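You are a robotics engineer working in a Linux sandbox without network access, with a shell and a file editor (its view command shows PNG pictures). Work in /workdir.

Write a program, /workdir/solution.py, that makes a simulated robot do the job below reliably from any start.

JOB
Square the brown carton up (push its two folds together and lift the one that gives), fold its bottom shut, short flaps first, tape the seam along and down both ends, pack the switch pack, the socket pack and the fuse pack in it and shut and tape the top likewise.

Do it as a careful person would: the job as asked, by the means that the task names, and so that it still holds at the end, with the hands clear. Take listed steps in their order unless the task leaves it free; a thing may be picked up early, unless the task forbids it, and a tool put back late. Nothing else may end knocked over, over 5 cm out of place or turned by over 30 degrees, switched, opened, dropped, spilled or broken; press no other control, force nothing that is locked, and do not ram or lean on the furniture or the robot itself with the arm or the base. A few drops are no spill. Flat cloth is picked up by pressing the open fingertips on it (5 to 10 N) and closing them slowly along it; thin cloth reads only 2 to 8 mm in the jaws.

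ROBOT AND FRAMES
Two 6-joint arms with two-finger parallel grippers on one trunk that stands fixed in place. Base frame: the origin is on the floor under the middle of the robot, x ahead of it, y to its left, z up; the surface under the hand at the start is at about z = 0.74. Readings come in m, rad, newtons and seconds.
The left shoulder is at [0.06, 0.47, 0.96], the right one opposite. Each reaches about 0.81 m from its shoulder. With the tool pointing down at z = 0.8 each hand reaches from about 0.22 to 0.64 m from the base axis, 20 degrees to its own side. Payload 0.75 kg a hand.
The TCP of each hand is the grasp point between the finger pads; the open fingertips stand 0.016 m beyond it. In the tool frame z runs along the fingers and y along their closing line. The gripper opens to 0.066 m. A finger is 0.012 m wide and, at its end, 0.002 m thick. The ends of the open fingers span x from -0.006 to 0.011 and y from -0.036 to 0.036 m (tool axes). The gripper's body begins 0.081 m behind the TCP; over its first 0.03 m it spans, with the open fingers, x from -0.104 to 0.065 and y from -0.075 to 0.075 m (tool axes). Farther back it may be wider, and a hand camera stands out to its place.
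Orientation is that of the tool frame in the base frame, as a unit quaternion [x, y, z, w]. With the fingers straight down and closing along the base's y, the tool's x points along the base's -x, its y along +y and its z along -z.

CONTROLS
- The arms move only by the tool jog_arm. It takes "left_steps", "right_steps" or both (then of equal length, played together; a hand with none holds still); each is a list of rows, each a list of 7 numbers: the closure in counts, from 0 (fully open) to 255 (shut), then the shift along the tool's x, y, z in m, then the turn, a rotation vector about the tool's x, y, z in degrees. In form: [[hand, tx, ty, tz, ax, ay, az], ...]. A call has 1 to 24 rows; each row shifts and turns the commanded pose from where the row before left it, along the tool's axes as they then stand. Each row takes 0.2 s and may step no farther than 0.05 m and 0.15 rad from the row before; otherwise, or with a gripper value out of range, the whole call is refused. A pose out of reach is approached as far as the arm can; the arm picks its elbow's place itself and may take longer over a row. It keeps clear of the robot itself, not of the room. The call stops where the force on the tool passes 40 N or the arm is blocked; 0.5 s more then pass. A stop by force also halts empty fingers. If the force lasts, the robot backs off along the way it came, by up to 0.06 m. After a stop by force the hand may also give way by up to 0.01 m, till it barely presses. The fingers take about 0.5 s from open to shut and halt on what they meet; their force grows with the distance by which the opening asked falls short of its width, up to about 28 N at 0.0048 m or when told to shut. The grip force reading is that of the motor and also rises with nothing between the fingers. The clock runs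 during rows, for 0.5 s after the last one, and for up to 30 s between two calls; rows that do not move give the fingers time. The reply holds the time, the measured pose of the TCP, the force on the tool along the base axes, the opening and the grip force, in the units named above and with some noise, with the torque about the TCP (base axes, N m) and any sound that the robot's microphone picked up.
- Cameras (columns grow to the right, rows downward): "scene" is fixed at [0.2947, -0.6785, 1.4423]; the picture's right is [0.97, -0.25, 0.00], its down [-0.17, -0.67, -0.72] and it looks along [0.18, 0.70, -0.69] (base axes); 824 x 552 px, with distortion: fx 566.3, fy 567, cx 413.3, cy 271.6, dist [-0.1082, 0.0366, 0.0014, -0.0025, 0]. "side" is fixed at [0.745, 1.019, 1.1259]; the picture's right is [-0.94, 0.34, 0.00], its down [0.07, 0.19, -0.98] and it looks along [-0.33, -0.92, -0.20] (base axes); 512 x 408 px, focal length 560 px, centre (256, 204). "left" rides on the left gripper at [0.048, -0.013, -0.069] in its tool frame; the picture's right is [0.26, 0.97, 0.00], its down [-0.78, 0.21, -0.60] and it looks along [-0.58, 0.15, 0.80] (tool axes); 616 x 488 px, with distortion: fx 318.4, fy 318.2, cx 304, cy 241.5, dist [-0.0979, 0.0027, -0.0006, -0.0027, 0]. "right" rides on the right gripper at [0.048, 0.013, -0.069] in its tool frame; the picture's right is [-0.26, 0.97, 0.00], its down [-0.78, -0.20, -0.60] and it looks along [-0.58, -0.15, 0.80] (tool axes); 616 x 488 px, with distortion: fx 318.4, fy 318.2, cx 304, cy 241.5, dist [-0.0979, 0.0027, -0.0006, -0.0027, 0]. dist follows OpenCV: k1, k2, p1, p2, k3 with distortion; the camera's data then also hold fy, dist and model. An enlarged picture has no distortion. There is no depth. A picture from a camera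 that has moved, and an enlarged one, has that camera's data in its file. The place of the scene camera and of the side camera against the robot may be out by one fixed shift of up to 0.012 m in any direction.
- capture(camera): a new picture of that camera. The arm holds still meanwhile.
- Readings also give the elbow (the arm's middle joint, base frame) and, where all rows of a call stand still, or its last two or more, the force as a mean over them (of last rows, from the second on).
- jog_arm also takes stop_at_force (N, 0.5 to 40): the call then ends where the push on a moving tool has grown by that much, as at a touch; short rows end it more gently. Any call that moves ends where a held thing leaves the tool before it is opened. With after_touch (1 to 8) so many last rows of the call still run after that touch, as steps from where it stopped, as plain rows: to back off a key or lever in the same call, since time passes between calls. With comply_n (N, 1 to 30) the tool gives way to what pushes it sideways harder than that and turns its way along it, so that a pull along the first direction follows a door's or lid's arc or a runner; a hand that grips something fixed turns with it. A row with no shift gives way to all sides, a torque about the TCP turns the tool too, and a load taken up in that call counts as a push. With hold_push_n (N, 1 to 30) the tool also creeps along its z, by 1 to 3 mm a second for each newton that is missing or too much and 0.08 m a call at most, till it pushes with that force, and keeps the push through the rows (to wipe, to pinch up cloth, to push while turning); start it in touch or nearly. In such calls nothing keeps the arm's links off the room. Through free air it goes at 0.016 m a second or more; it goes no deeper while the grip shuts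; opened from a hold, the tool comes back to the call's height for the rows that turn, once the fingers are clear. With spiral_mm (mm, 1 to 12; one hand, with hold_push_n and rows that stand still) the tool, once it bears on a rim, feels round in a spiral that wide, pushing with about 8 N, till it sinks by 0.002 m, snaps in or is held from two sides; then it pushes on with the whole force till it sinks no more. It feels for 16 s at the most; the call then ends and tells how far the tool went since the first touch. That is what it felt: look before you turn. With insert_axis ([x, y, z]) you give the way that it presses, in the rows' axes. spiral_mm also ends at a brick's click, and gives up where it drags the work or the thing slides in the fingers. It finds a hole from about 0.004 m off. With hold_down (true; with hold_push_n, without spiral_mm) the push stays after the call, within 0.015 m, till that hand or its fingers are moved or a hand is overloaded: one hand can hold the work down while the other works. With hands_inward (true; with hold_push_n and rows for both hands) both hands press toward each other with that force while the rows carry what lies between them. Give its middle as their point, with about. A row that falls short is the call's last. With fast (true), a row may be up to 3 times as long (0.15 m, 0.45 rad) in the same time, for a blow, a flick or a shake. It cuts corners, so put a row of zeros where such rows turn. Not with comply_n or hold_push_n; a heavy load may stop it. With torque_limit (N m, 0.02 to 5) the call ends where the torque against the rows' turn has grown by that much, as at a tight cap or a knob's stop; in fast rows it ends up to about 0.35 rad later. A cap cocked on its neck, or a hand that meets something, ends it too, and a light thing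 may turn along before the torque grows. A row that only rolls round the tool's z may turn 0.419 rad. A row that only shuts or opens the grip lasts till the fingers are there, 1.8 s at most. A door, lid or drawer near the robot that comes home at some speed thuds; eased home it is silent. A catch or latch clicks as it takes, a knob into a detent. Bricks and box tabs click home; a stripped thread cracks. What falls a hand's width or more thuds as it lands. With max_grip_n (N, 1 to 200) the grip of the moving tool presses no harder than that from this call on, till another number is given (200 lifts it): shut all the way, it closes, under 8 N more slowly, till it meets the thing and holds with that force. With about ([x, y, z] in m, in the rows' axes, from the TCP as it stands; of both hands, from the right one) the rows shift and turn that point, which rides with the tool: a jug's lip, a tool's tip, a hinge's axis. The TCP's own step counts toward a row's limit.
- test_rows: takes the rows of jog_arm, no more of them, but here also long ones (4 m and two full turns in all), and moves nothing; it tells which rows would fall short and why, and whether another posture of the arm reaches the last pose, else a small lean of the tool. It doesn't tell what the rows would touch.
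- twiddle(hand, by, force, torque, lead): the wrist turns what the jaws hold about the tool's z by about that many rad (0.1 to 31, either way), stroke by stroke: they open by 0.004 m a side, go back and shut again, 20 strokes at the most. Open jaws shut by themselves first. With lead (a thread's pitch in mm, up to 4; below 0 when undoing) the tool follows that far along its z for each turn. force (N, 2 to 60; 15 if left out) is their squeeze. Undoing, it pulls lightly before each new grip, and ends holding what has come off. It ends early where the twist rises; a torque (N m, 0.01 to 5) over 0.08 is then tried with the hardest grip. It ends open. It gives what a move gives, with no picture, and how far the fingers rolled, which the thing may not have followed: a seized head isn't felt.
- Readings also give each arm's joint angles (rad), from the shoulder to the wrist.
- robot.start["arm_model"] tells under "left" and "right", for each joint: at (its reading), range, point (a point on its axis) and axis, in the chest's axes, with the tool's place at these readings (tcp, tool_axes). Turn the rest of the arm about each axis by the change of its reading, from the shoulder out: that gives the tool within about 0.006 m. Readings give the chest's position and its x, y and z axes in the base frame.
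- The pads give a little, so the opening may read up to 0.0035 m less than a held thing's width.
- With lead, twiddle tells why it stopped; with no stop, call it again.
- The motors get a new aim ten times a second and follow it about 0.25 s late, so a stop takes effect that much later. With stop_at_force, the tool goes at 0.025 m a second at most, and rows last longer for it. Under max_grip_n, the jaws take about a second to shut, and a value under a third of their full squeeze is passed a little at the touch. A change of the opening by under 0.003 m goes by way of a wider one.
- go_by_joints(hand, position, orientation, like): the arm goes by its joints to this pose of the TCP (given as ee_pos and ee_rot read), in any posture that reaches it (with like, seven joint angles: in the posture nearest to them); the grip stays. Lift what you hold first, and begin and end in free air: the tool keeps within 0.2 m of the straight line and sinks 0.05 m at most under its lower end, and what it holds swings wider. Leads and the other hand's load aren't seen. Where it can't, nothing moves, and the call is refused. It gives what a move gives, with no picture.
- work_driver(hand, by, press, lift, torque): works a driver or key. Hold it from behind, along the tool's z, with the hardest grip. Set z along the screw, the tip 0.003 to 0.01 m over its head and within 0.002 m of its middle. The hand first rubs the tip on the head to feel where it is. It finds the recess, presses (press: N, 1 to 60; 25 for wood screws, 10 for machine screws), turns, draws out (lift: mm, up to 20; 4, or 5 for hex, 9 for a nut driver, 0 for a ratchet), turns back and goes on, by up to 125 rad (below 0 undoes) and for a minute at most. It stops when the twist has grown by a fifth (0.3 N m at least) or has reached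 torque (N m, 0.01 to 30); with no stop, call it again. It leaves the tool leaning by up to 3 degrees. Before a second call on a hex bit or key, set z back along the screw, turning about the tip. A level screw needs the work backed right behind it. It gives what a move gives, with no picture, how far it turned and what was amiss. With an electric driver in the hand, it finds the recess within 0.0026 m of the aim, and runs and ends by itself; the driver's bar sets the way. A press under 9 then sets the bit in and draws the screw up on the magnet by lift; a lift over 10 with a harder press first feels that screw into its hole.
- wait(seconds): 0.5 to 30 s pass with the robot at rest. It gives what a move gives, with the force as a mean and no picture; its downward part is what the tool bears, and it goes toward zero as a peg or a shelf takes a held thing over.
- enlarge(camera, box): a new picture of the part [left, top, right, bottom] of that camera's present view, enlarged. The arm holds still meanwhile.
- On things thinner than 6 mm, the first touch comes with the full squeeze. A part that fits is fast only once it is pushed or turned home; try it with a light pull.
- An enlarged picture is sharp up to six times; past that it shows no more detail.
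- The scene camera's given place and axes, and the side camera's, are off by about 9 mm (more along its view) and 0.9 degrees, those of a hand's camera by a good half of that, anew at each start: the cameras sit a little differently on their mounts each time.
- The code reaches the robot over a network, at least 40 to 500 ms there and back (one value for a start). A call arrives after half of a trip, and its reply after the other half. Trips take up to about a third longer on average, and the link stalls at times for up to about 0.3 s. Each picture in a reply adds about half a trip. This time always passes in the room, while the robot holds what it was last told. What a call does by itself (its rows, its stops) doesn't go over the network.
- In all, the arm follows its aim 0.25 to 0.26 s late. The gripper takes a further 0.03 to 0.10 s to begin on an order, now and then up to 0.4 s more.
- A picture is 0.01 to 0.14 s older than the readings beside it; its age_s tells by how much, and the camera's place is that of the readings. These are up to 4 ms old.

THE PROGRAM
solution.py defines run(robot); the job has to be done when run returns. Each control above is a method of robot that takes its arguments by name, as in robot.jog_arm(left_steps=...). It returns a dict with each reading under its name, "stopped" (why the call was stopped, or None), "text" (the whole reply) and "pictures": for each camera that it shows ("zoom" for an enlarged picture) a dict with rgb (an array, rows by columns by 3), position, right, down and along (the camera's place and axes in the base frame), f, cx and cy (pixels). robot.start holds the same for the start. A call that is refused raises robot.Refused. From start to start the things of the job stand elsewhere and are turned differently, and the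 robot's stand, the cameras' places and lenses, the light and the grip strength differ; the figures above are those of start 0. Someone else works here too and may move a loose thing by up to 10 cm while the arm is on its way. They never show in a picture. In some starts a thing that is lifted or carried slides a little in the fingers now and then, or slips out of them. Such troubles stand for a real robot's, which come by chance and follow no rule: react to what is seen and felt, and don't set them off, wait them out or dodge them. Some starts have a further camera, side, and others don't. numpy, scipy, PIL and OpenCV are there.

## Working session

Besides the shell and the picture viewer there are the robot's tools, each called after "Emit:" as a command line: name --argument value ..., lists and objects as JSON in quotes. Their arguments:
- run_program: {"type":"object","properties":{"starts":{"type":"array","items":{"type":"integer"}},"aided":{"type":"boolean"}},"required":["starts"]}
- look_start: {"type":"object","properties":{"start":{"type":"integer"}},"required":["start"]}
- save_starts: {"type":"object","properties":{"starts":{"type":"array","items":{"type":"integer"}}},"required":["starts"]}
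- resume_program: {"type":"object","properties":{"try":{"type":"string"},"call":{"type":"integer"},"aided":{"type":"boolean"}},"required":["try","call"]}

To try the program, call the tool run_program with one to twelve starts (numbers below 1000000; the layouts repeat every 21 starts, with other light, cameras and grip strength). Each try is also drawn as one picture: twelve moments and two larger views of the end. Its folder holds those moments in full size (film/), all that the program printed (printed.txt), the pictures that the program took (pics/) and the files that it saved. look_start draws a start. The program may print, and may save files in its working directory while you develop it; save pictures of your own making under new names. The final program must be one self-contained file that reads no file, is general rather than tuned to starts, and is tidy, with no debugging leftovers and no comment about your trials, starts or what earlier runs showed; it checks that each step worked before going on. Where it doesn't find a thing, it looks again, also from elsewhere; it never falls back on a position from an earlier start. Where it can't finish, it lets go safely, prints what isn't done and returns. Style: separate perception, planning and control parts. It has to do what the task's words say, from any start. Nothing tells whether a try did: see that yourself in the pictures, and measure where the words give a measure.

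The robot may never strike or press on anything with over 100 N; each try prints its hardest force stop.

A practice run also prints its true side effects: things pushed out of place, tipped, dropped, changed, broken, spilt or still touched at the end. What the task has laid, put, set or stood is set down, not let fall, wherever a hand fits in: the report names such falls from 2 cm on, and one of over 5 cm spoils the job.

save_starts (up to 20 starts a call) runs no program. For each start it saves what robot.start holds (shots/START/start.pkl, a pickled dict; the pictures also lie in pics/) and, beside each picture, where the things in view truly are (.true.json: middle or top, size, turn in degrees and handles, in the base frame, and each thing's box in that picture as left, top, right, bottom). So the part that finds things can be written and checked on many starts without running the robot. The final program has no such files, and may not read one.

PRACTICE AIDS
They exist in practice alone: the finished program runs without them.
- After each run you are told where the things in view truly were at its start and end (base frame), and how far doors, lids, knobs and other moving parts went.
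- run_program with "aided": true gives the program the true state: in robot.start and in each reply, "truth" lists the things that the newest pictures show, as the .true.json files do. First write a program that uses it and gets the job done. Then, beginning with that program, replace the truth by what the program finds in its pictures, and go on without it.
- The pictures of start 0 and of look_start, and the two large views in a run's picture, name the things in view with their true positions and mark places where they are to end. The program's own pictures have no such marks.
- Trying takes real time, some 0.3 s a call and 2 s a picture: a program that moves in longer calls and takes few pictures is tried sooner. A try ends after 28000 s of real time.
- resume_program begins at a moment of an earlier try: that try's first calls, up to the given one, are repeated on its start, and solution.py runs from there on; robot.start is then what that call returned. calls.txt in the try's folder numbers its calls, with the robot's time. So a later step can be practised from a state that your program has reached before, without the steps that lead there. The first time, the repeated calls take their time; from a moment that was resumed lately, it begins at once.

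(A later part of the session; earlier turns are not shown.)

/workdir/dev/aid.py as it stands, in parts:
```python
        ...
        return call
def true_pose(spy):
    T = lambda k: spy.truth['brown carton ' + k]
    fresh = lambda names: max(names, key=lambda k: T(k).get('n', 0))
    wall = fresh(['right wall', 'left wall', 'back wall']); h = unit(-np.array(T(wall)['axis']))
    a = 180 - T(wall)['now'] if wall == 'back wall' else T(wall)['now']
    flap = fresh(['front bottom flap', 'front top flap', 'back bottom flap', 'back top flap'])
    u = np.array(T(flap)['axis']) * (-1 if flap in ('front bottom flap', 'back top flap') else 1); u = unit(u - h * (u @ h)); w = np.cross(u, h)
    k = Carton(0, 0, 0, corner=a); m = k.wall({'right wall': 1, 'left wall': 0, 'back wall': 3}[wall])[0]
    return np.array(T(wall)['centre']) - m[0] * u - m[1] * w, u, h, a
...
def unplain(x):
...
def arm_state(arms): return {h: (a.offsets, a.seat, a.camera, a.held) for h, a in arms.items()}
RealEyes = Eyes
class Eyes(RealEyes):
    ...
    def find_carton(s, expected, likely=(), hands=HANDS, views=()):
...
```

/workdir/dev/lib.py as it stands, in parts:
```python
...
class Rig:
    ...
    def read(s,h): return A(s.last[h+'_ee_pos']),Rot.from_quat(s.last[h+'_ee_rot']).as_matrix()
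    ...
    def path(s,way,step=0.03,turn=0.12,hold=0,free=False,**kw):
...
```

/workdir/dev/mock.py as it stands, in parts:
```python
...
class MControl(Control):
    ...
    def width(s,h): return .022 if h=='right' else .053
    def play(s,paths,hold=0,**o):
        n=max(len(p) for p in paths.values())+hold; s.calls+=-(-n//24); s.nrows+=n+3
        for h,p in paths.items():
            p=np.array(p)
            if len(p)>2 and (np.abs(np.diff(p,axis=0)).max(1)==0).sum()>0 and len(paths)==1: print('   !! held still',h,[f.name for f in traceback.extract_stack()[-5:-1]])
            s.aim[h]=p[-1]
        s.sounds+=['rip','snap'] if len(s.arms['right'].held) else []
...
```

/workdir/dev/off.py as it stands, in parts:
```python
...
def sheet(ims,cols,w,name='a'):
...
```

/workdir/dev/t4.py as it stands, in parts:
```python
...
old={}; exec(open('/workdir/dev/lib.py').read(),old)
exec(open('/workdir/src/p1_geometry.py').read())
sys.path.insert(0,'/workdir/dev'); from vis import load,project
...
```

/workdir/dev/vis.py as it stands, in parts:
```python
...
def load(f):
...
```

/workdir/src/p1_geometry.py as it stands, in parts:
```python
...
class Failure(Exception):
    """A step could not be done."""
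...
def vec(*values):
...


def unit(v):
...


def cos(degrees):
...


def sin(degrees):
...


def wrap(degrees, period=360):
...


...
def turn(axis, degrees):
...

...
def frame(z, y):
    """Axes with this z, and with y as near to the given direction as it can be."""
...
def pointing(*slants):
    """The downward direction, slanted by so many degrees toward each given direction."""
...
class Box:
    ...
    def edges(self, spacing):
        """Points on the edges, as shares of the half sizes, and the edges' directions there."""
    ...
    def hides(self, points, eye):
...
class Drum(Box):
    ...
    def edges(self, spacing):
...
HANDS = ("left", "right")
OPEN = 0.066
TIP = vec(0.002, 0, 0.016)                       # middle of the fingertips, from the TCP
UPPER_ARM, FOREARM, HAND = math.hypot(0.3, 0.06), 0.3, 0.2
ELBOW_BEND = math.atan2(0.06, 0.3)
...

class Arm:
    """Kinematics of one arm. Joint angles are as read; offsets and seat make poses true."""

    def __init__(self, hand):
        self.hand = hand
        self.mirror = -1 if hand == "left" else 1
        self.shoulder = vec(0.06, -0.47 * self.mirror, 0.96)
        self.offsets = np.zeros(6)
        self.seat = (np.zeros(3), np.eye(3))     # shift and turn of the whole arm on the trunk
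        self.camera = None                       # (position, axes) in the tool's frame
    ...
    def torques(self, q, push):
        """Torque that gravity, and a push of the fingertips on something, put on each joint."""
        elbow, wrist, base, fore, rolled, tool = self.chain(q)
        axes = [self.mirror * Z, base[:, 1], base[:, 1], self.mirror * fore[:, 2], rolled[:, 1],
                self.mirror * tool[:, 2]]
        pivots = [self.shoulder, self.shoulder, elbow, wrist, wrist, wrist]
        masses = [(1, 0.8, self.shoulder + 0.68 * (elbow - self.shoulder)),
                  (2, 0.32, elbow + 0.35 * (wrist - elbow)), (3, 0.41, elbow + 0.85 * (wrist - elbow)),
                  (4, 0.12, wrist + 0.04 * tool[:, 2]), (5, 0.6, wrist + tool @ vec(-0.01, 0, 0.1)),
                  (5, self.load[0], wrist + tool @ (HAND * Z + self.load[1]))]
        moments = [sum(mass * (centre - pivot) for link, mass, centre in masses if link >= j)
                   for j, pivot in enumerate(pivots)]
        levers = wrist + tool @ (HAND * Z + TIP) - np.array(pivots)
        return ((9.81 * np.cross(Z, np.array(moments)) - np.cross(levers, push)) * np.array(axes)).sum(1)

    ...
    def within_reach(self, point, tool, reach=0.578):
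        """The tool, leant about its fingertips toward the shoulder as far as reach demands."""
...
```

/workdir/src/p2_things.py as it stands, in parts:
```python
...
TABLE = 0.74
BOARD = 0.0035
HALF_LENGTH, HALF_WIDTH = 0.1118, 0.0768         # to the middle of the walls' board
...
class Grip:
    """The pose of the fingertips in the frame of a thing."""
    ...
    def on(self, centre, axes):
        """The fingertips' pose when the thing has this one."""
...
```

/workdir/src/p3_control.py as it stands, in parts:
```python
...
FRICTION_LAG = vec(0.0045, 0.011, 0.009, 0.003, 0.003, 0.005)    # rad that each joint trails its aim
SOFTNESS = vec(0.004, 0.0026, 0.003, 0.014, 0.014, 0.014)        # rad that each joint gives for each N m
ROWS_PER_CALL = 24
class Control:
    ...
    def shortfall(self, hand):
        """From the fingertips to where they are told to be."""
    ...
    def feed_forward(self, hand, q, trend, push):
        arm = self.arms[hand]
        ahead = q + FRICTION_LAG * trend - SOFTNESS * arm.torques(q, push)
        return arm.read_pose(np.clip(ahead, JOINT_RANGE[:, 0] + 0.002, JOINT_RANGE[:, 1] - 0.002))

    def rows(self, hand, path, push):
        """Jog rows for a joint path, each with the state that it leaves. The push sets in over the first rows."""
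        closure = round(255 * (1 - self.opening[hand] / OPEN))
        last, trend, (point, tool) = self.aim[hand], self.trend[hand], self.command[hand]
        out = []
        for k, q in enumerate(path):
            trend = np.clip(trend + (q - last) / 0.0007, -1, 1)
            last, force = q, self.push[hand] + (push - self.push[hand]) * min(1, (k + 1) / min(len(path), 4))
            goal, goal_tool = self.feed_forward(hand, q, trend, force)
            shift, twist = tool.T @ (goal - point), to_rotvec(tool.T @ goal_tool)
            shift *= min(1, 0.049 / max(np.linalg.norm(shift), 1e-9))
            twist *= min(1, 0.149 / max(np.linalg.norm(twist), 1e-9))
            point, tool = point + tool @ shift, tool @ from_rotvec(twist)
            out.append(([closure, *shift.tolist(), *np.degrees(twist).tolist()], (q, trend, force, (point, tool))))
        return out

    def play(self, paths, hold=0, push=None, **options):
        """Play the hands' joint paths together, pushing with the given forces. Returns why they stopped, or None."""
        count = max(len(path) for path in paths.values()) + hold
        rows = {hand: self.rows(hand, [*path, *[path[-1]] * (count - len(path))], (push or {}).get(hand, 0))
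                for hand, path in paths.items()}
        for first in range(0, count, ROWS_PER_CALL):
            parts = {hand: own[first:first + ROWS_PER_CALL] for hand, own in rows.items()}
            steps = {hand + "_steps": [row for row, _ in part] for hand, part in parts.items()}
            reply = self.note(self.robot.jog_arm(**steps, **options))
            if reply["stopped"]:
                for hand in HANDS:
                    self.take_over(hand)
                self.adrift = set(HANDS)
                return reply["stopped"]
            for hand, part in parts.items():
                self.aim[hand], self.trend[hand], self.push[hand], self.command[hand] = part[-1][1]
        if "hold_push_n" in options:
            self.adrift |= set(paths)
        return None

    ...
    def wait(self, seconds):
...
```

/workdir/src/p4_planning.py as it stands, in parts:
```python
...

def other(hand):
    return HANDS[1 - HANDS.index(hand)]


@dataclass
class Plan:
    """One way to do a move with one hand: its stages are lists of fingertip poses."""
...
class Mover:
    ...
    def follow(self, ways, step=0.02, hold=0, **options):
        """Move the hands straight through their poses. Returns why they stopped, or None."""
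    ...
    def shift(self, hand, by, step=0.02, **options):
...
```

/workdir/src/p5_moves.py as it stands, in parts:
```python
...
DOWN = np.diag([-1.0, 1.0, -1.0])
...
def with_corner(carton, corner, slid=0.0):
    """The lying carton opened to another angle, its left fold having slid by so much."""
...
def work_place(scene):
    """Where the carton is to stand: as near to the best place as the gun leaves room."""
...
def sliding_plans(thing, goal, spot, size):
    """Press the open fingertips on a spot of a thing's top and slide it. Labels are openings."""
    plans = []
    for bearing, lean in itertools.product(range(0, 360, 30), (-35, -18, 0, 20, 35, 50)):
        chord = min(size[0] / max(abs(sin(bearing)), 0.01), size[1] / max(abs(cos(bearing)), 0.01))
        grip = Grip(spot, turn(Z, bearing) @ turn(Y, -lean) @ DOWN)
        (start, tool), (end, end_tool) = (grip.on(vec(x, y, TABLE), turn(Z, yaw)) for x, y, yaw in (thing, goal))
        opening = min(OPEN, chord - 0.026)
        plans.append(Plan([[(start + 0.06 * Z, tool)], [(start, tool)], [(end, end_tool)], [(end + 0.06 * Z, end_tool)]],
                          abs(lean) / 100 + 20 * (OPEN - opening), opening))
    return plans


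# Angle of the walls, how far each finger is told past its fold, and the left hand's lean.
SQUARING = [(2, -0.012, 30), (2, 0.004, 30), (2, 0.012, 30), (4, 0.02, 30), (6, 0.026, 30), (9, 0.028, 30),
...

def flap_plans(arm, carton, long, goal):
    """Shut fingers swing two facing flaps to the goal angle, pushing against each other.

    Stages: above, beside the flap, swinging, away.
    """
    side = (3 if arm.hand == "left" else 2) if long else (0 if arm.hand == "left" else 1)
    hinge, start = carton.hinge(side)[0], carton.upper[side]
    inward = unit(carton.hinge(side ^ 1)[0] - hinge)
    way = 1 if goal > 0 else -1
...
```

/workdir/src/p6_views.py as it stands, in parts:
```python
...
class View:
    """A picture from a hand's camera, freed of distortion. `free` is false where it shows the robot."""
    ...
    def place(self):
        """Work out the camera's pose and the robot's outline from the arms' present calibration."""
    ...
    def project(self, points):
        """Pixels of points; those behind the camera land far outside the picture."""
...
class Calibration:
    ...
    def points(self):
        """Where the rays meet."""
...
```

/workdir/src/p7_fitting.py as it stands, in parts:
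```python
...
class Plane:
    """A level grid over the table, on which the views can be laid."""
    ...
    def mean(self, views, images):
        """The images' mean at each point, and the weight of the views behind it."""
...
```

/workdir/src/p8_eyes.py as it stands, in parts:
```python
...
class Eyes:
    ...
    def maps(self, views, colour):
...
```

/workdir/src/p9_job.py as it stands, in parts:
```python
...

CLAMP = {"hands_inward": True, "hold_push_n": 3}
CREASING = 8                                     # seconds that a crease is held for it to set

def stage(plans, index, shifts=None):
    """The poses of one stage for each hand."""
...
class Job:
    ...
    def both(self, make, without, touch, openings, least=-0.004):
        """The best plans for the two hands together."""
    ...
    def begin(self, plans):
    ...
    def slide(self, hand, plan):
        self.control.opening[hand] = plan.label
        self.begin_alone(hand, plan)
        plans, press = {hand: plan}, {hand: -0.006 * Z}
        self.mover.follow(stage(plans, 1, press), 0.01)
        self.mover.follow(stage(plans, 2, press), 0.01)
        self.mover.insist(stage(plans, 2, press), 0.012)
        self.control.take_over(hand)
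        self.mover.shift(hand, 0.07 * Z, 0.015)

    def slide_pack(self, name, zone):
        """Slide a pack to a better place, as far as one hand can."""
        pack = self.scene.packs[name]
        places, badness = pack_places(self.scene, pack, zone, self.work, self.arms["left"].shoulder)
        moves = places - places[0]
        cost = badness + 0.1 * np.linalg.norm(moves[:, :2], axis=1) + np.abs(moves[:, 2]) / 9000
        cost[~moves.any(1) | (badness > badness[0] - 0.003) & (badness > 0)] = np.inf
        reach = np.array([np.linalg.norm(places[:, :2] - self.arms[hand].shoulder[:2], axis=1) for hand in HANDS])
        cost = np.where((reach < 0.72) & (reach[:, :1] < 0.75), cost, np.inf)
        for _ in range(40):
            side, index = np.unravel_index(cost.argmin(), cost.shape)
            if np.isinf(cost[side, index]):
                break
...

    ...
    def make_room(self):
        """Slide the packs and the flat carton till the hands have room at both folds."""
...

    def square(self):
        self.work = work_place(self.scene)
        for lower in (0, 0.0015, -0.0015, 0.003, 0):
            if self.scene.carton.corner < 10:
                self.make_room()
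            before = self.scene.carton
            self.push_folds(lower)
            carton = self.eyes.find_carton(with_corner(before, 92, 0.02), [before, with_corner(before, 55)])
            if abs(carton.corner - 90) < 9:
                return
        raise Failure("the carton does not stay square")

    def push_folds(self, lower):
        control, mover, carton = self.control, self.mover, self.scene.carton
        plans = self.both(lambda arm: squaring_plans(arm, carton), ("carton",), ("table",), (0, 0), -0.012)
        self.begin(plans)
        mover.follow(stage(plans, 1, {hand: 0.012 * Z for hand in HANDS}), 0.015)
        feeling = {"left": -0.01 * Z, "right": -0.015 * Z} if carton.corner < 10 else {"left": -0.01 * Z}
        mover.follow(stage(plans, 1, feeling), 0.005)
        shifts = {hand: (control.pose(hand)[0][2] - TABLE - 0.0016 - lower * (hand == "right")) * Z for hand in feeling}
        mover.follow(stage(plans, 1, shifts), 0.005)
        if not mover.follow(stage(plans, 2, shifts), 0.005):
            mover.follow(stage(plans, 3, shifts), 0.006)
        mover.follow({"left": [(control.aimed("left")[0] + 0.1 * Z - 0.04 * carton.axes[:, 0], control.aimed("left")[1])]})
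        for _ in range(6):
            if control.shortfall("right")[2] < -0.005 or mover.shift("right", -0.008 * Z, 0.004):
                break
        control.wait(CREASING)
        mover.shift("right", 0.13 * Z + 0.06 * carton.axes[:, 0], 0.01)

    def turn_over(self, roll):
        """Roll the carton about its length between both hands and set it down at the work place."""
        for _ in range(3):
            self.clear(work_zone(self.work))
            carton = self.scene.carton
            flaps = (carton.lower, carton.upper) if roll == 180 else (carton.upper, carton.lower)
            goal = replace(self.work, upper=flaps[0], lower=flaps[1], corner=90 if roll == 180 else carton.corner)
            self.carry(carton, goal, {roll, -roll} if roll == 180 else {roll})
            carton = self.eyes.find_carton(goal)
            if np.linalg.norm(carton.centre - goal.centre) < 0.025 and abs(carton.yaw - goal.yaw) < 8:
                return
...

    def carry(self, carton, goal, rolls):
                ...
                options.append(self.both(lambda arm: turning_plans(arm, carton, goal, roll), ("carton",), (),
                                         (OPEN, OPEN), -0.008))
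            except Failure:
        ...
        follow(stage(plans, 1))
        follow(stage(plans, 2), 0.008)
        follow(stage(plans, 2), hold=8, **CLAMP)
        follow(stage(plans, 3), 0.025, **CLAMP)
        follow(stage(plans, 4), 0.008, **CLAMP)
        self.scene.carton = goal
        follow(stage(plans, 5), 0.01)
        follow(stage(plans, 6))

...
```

```bash
cd /workdir; python3 - <<'E'
p='src/p1_geometry.py'; s=open(p).read()
s=s.replace('''        """Torque that gravity, and a push of the fingertips on something, put on each joint."""''','''        """Torques on each joint: that of gravity, and that which a push of the fingertips brings."""''')
s=s.replace('''        return ((9.81 * np.cross(Z, np.array(moments)) - np.cross(levers, push)) * np.array(axes)).sum(1)''','''        return (np.array([9.81 * np.cross(Z, np.array(moments)), np.cross(push, levers)]) * np.array(axes)).sum(-1)''')
open(p,'w').write(s)
p='src/p3_control.py'; s=open(p).read()
s=s.replace("SOFTNESS = vec(0.004, 0.0026, 0.003, 0.014, 0.014, 0.014)        # rad that each joint gives for each N m",
"""SOFTNESS = np.array([[0, 0.0026, 0.003, 0.014, 0.014, 0],        # rad that it gives for each N m of gravity
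                     [0.0115, 0.0055, 0.004, 0.02, 0.011, 0.02]])    # and of a push""")
s=s.replace("- SOFTNESS * arm.torques(q, push)","- (SOFTNESS * arm.torques(q, push)).sum(0)")
s=s.replace('''    def rows(self, hand, path, push):
        """Jog rows for a joint path, each with the state that it leaves. The push sets in over the first rows."""''','''    def rows(self, hand, path, pushes):
        """Jog rows for a joint path, each with the state that it leaves. A new push sets in over the first rows."""''')
s=s.replace("last, force = q, self.push[hand] + (push - self.push[hand]) * min(1, (k + 1) / min(len(path), 4))","last, force = q, pushes[k] + (self.push[hand] - pushes[0]) * max(0, 1 - (k + 1) / min(len(path), 4))")
a=s.index("    def play(self"); b=s.index("        for first in range(0, count, ROWS_PER_CALL)")
s=s[:a]+'''    def play(self, paths, hold=0, push=None, squeeze=0, **options):
        """Play the hands' joint paths together. Returns why the move was stopped, or None.

        The fingertips push with the forces in `push`, and toward each other with `squeeze`.
        """
        count = max(len(path) for path in paths.values()) + hold
        paths = {hand: np.array([*path, *[path[-1]] * (count - len(path))]) for hand, path in paths.items()}
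        pushes = {hand: np.zeros((count, 3)) + (push or {}).get(hand, 0) for hand in paths}
        if squeeze:
            tips = {hand: self.arms[hand].pose(path)[0] for hand, path in paths.items()}
            pushes = {hand: own + squeeze * unit(tips[other(hand)] - tips[hand]) for hand, own in pushes.items()}
        rows = {hand: self.rows(hand, path, pushes[hand]) for hand, path in paths.items()}
'''+s[b:]
s=s.replace('''        if "hold_push_n" in options:
            self.adrift |= set(paths)
''','')
open(p,'w').write(s)
p='src/p4_planning.py'; s=open(p).read()
s=s.replace('''def other(hand):
    return HANDS[1 - HANDS.index(hand)]


''','')
open(p,'w').write(s)
p='src/p1_geometry.py'; s=open(p).read()
s=s.replace('''class Arm:
''','''def other(hand):
    return HANDS[1 - HANDS.index(hand)]


class Arm:
''')
s=s.replace("UPPER_ARM, FOREARM, HAND =","TIP_WIDTH, TIP_THICKNESS = 0.012, 0.002\nUPPER_ARM, FOREARM, HAND =")
open(p,'w').write(s)

p='src/p5_moves.py'; s=open(p).read()
a=s.index("# Angle of the walls, how far"); b=s.index("def flap_plans(")
s=s[:a]+'''# The carton only gives if each fold is pushed at the height of its crease. With the rear finger on
# the table, the leaning hand's opening sets the height of the front one.
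SQUARING_OPENINGS = {"left": 0.0, "right": 0.009}
SQUARING = [(2,), (5, 9, 13), (20, 30), (40, 55, 70, 90, 105)]       # angles of the walls, stage by stage


def squaring_plans(arm, carton):
    """Fingertips push the two folds together, and the right one lifts its fold past square.

    Stages: over the fold, beside it, those of SQUARING, and the left hand's retreat while the right presses on.
    """
    u = carton.axes[:, 0]
    inward = u if arm.hand == "left" else -u
    left = vec(carton.x, carton.y, TABLE) - (0.11 + 0.075 * cos(carton.corner)) * u
    half = SQUARING_OPENINGS[arm.hand] / 2 + TIP_THICKNESS
    plans = []
    for sign, aside in itertools.product((1, -1), (0, -15, 15) if arm.hand == "left" else (0,)):
        def pose(angle, past=0.002, up=0.0):
            angle = max(angle, carton.corner)
            if arm.hand == "left":
                lean = np.interp(angle, (15, 80), (30, 48))
                fold, tool = left, turn(u, aside * min((lean - 30) / 10, 1)) @ frame(pointing((u, lean)), sign * u)
            else:
                fold = left + 0.22 * u + 0.15 * (cos(angle) * u + sin(angle - 2) * Z)
                tool = frame(pointing((-u, 30)), sign * u)
            point = fold + (past - half * cos(30)) * inward + (half * sin(30) + up) * Z
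            return point, arm.within_reach(point, tool)

        ends = [(0, 0), (-0.04, 0.003), (-0.07, 0.02)] if arm.hand == "left" else [(0.014, -0.012), *[(0.02, -0.022)] * 2]
        plans.append(Plan([[pose(0, -0.012, 0.06)], [pose(0, -0.012, 0.008), pose(0, -0.009)],
                           *[[pose(angle) for angle in angles] for angles in SQUARING],
                           [pose(105, past, up) for past, up in ends]], abs(aside) / 40))
    return plans


def turning_plans(arm, carton, goal, roll):
    """Three fingertips clamp the end walls, lift the carton, roll it and set it down.

    The right hand is open and rolls; the left one is shut and serves as a pivot.
    Stages: above, beside, touching, carrying, setting down, letting go, away.
    """
    spot = 0.01 * (Y if carton.lying else -Z if roll else 0 * Z)
    level = turn(Z, -carton.yaw) @ carton.axes
    high, bearing = vec(goal.x - 0.005, goal.y + 0.005, 0.95), -70
    if arm.hand == "left":
        inward, twists, tilts = X, (0, 180, 25, 155, 205, 335), itertools.product((30, 42), (30, 42))
    else:
        inward, twists = -X, [k + twist for k in (0, 180) for twist in (0, -25, 25, -50, 50)]
        tilts = itertools.product((-42, -28, 28, 42), (-45, -30, 30, 45))
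    plans = []
    for (first, last), twist in itertools.product(tilts, twists):
        def pose(centre, yaw, rolled, tilt, apart=HALF_LENGTH + BOARD / 2):
            axes = turn(Z, yaw) @ turn(X, rolled) @ level
            tool = (turn(Z, yaw) if arm.hand == "left" else axes) @ turn(X, twist) @ frame(inward, Y)
            normal, way = tool[:, 2], -np.sign(np.cross(tool[:, 1], tool[:, 2])[2]) if arm.hand == "left" else 1
            tool = tool @ turn(Y, way * tilt)
            point = centre + axes @ spot - apart * normal
            point = point - TIP_WIDTH / 2 * np.clip(3 * tool[:, 0] @ normal, -1, 1) * tool[:, 0]
            return point, arm.within_reach(point, tool) if apart > 0.12 or arm.hand == "left" else tool

        start, end = (carton.centre, carton.yaw, 0), (goal.centre, goal.yaw, roll)
        carry = [pose(carton.centre + 0.035 * Z, *start[1:], first)]
        carry += [pose(high, bearing, roll * share, 30 if arm.hand == "left" else (first + share * (last - first)) / 2)
                  for share in np.linspace(0, 1, abs(roll) // 30 + 1) if roll]
        plans.append(Plan([[pose(carton.centre + 0.12 * Z, *start[1:], first, 0.145)], [pose(*start, first, 0.131)],
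                           [pose(*start, first)], carry + [pose(goal.centre + 0.04 * Z, *end[1:], last)],
                           [pose(goal.centre - 0.002 * Z, *end[1:], last)], [pose(*end, last, 0.135)],
                           [pose(goal.centre + 0.13 * Z, *end[1:], last, 0.15)]],
                          (abs(wrap(twist, 180)) + abs(first) + abs(last)) / 200))
    return plans


'''+s[b:]
s=s.replace("grip = Grip(spot, turn(Z, bearing) @ turn(Y, -lean) @ DOWN)","grip = Grip(spot + TIP_WIDTH / 2 * abs(sin(lean)) * Z, turn(Z, bearing) @ turn(Y, -lean) @ DOWN)")
open(p,'w').write(s)

p='src/p9_job.py'; s=open(p).read()
s=s.replace('''CLAMP = {"hands_inward": True, "hold_push_n": 3}
''','''CLAMPING, DRAGGING = 6, 11                       # newtons
''')
a=s.index("        plans, press = {hand: plan}"); b=s.index("    def slide_pack(")
s=s[:a]+'''        (start, _), (end, tool) = plan.stages[1] + plan.stages[2]
        self.mover.follow({hand: [(start + 0.006 * Z, plan.stages[1][0][1])]}, 0.015)
        self.mover.follow({hand: plan.stages[1]}, 0.003, 2, push={hand: -DRAGGING * Z})
        way = (end - start) / max(np.linalg.norm(end - start), 0.01)
        self.mover.follow({hand: plan.stages[2]}, 0.008, 2, push={hand: DRAGGING * (0.35 * way - Z)})
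        self.mover.follow({hand: plan.stages[3]}, 0.008)

'''+s[b:]
a=s.index("    def square(self):"); b=s.index("    def turn_over(")
s=s[:a]+'''    def square(self):
        self.work = work_place(self.scene)
        for force, wider in ((22, 0), (27, 0.003), (27, -0.004), (30, 0), (30, 0.005)):
            if self.scene.carton.corner < 10:
                self.make_room()
            before = self.scene.carton
            opened = self.push_folds(force if before.corner < 10 else 6, wider)
            likely = [before, with_corner(before, 55)]
            carton = self.eyes.find_carton(with_corner(before, 92, 0.02) if opened else before, likely)
            if abs(carton.corner - 90) < 9:
                return
        raise Failure("the carton does not stay square")

    def push_folds(self, force, wider):
        """Open the carton past square and hold it there. Returns whether it gave."""
        control, mover, carton = self.control, self.mover, self.scene.carton
        plans = self.both(lambda arm: squaring_plans(arm, carton), ("carton",), ("table",),
                          (SQUARING_OPENINGS["left"], SQUARING_OPENINGS["right"] + wider), -0.012)
        left_down = {"left": -5 * Z}
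        down = {**left_down, "right": -5 * Z * (carton.corner < 10)}

        def span():
            return np.linalg.norm(control.pose("left")[0] - control.pose("right")[0])

        self.begin(plans)
        mover.follow({hand: plan.stages[1][:1] for hand, plan in plans.items()}, 0.015)
        mover.follow(stage(plans, 1), 0.004, 2, push=down)
        mover.follow(stage(plans, 2), 0.002, push=down, squeeze=4)
        mover.follow(stage(plans, 2), hold=3, push=down, squeeze=force)
        flat = span()
        stopped = (mover.follow(stage(plans, 3), 0.003, push=left_down, squeeze=force)
                   or mover.follow(stage(plans, 4), 0.005, push=left_down, squeeze=min(force, 10)))
        if stopped or carton.corner < 10 and flat - span() < 0.005:
            mover.follow(stage(plans, 2), 0.008, squeeze=5)
            mover.follow({hand: plan.stages[1][:1] + plan.stages[0] for hand, plan in plans.items()}, 0.01)
            return False
        if not mover.follow(stage(plans, 5), 0.005, push=left_down, squeeze=4):
            mover.follow(stage(plans, 6), 0.006)
        mover.shift("left", 0.1 * Z - 0.04 * carton.axes[:, 0])
        for _ in range(6):
            if control.shortfall("right")[2] < -0.005 or mover.shift("right", -0.008 * Z, 0.004):
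                break
        control.wait(CREASING)
        mover.shift("right", 0.13 * Z + 0.06 * carton.axes[:, 0], 0.01)
        return True

'''+s[b:]
s=s.replace("                                         (OPEN, OPEN), -0.008))","                                         (0, OPEN), -0.008))")
s=s.replace('''        follow(stage(plans, 2), 0.008)
        follow(stage(plans, 2), hold=8, **CLAMP)
        follow(stage(plans, 3), 0.025, **CLAMP)
        follow(stage(plans, 4), 0.008, **CLAMP)
''','''        follow(stage(plans, 2), 0.004)
        follow(stage(plans, 2), hold=4, squeeze=CLAMPING)
        follow(stage(plans, 3), 0.02, squeeze=CLAMPING)
        follow(stage(plans, 4), 0.006, squeeze=CLAMPING)
''')
s=s.replace("        follow(stage(plans, 5), 0.01)\n        follow(stage(plans, 6))","        follow(stage(plans, 5), 0.005)\n        follow(stage(plans, 6))")
open(p,'w').write(s)
E
sed -i 's/def play(s,paths,hold=0,\*\*o):/def play(s,paths,hold=0,**o):/' dev/mock.py
cat >> dev/off.py <<'E'
import os
def shim():
    src=open('/workdir/dev/aid.py').read(); a=src.index('def true_pose'); b=src.index('RealEyes = Eyes'); exec(src[a:b],globals())
shim()
def f3(v,k=1000): return '('+' '.join('%.0f'%(k*x) for x in v)+')'
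def seen(path):
    """a recorded perception call: the record, with views and scene rebuilt, and Eyes on them"""
    d=pickle.load(open(path,'rb')); arms={h:Arm(h) for h in HANDS}
    for h in HANDS: a=arms[h]; a.offsets,a.seat,a.camera,a.held=d['arms'][h]
    views=[]
    for png,hand,f,mid,q,o in d['views']:
        v=View.__new__(View); v.arms,v.hand,v.f,v.middle,v.postures,v.openings,v.rgb=arms,hand,f,mid,q,o,cv2.imdecode(png,1); v.place(); views.append(v)
    d['views']=views; d['scene']=unplain(d['scene']); d['args']=unplain(d['args']); d['got']=unplain(d['got'])
    e=Eyes.__new__(Eyes); e.scene,e.card,e.mounts=d['scene'],d['card'],d['mounts']
    e.control=type('C',(),dict(arms=arms,pose=staticmethod(lambda h:d['poses'][h])))(); d['eyes']=e
    return d
def draw(view,boxes,col=(0,255,255),im=None):
    im=view.rgb.copy() if im is None else im
    for b in boxes:
        pts,dirs=b.edges(.004); P=b.centre+(pts*b.half)@b.axes.T
        vis=~np.any([o.hides(P,view.position) for o in boxes],axis=0)
        for x,y in view.project(P[vis]):
            if 0<=x<im.shape[1]-.5 and 0<=y<im.shape[0]-.5: im[int(round(y)),int(round(x))]=col
    return im
E
cat > /tmp/t.py <<'E'
exec(open('/workdir/dev/off.py').read())
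ims=[]
for r in ('060_start4','060_start19'):
    d=seen(f'/workdir/runs/{r}/see040_survey.pkl'); S=unplain(pickle.load(open(f'/workdir/runs/{r}/state1.pkl','rb'))['scene']); print(S.table.T)
    pl=Plane(TABLE,.002); im=np.dstack([pl.mean(d['views'],[v.rgb[...,k].astype('f4') for v in d['views']])[0] for k in range(3)]); im=np.clip(im*1.6,0,255).astype('u1')
    cv2.polylines(im,[np.round((S.table-pl.points[0,0,:2])/.002).astype(np.int32)],True,(0,255,255),1); ims.append(im[::-1])
    m=pl.mean(d['views'],d['eyes'].maps(d['views'],'table'))[0]; ims.append((255*m).astype('u1')[::-1])
sheet(ims,4,380)
E
OMP_NUM_THREADS=1 python3 /tmp/t.py; OMP_NUM_THREADS=1 python3 dev/mock.py 19 -v 2>&1 | head -24
```

```text
[[ 0.856  0.836  0.832  0.824  0.788  0.596  0.268  0.248  0.24   0.236  0.224  0.224  0.236  0.248  0.8    0.836  0.844  0.848  0.856]
 [-0.328  0.268  0.272  0.28   0.284  0.292  0.284  0.28   0.272  0.268  0.    -0.004 -0.476 -0.488 -0.488 -0.484 -0.48  -0.476 -0.468]]
[[ 0.856  0.852  0.844  0.568  0.528  0.244  0.232  0.228  0.228  0.232  0.236  0.24   0.248  0.78   0.844  0.856]
 [ 0.22   0.224  0.232  0.244  0.244  0.236  0.224  0.208  0.192 -0.512 -0.524 -0.528 -0.536 -0.536 -0.528 -0.516]]
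== layout 19
look the table over 0s 2 0
    r room 0.031 margin 0.14 slide
    slide right [ 0.63  -0.096  0.779] -> [0.525 0.069 0.779] op 0.066
    r room 0.078 margin 0.55 slide
    slide right [ 0.365 -0.124  0.748] -> [ 0.345 -0.124  0.748] op 0.066
    l room 0.017 margin 0.29 cost 0.00 r room 0.023 margin 0.56 cost 0.00 push_folds
square the carton up 5s 41 5
    l room 0.029 margin 0.15 cost 0.42 r room 0.040 margin 0.24 cost 0.41 carry
stand the carton bottom up 2s 54 7
    l room -0.005 margin 0.37 cost 0.00 r room -0.005 margin 0.30 cost 0.00 swing
    l room 0.032 margin 0.46 cost 0.00 r room 0.054 margin 0.16 cost 0.00 swing
fold the bottom shut 1s 85 11
    r room 0.014 margin 0.06 take_gun
    r room 0.073 margin 0.47 lay_tape
    r room 0.014 margin 0.06 lay_back
tape the bottom 2s 138 16
    l room -0.003 margin 0.20 cost 0.42 r room 0.054 margin 0.19 cost 0.43 carry
    l room -0.003 margin 0.20 cost 0.42 r room 0.027 margin 0.25 cost 0.49 carry
stand the carton on its bottom 5s 151 18
    l room 0.057 margin 0.45 cost 0.00 r room 0.045 margin 0.33 cost 0.00 swing
    l room 0.066 margin 0.40 cost 0.00 r room 0.121 margin 0.40 cost 0.00 swing
open the top flaps wide 1s 181 22
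    l room 0.012 margin 0.47 put_in
```

View /workdir/v/a.png

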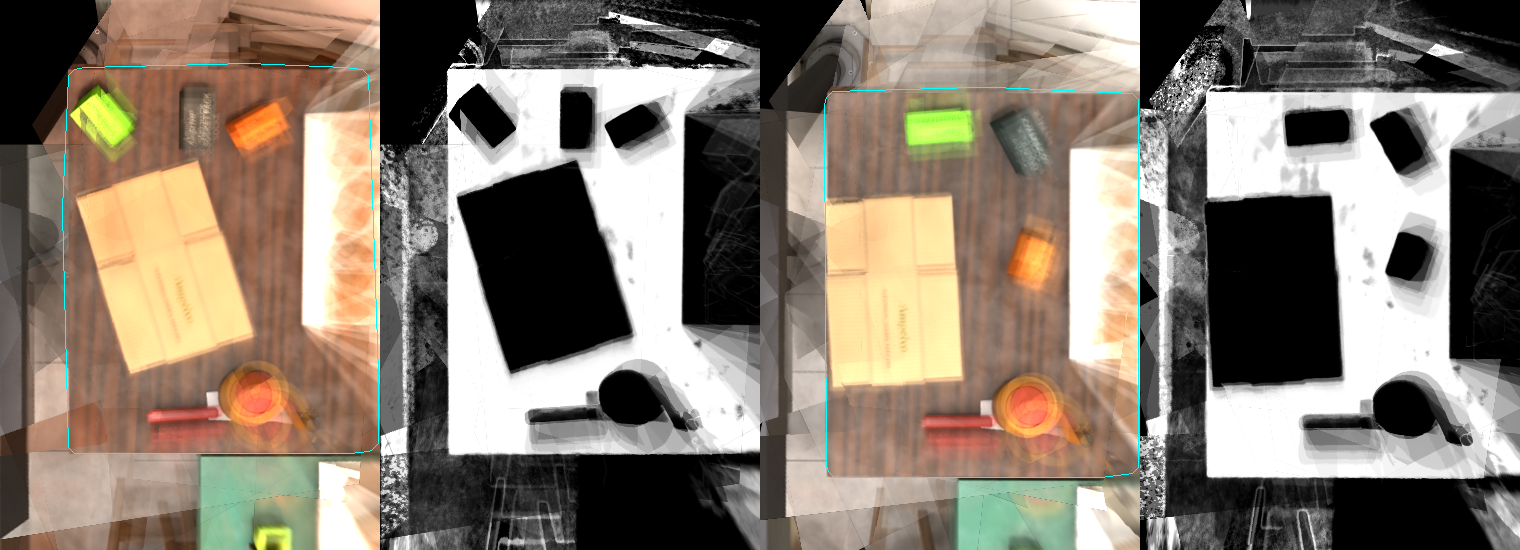

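```bash
cd /workdir; wc -l src/*.py dev/*.py
```

```text
   302 src/p1_geometry.py
   193 src/p2_things.py
   135 src/p3_control.py
   263 src/p4_planning.py
   348 src/p5_moves.py
   173 src/p6_views.py
   171 src/p7_fitting.py
   203 src/p8_eyes.py
   468 src/p9_job.py
   164 dev/aid.py
    13 dev/an1.py
    15 dev/an2.py
    10 dev/an3.py
    56 dev/cal3.py
    31 dev/cal4.py
    29 dev/calba.py
    30 dev/calba2.py
    57 dev/calfit.py
    30 dev/calmod.py
    23 dev/d1.py
    18 dev/dbg.py
    68 dev/design.py
    16 dev/e1.py
    30 dev/e10.py
    17 dev/e11.py
    12 dev/e12.py
    16 dev/e13.py
    28 dev/e14.py
    15 dev/e15.py
    13 dev/e16.py
    18 dev/e17.py
    22 dev/e18.py
    20 dev/e19.py
    27 dev/e2.py
    16 dev/e20.py
    19 dev/e21.py
    21 dev/e22.py
    27 dev/e23.py
    19 dev/e24.py
    16 dev/e25.py
    12 dev/e26.py
    15 dev/e27.py
    30 dev/e28.py
    25 dev/e29.py
    21 dev/e3.py
    17 dev/e30.py
    27 dev/e31.py
    19 dev/e32.py
    22 dev/e33.py
    24 dev/e34.py
    24 dev/e35.py
    28 dev/e36.py
    35 dev/e37.py
    42 dev/e38.py
    18 dev/e39.py
    21 dev/e4.py
    31 dev/e5.py
    24 dev/e6.py
    14 dev/e7.py
    18 dev/e8.py
    23 dev/e9.py
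    13 dev/gunview.py
    10 dev/lay.py
    24 dev/lay2.py
   250 dev/lib.py
    73 dev/mock.py
    16 dev/mont.py
    50 dev/off.py
    14 dev/s1.py
    21 dev/st.py
    12 dev/t1.py
     6 dev/t2.py
     4 dev/t3.py
    17 dev/t4.py
    11 dev/tab.py
    13 dev/vis.py
    24 dev/x1.py
  4200 total
```

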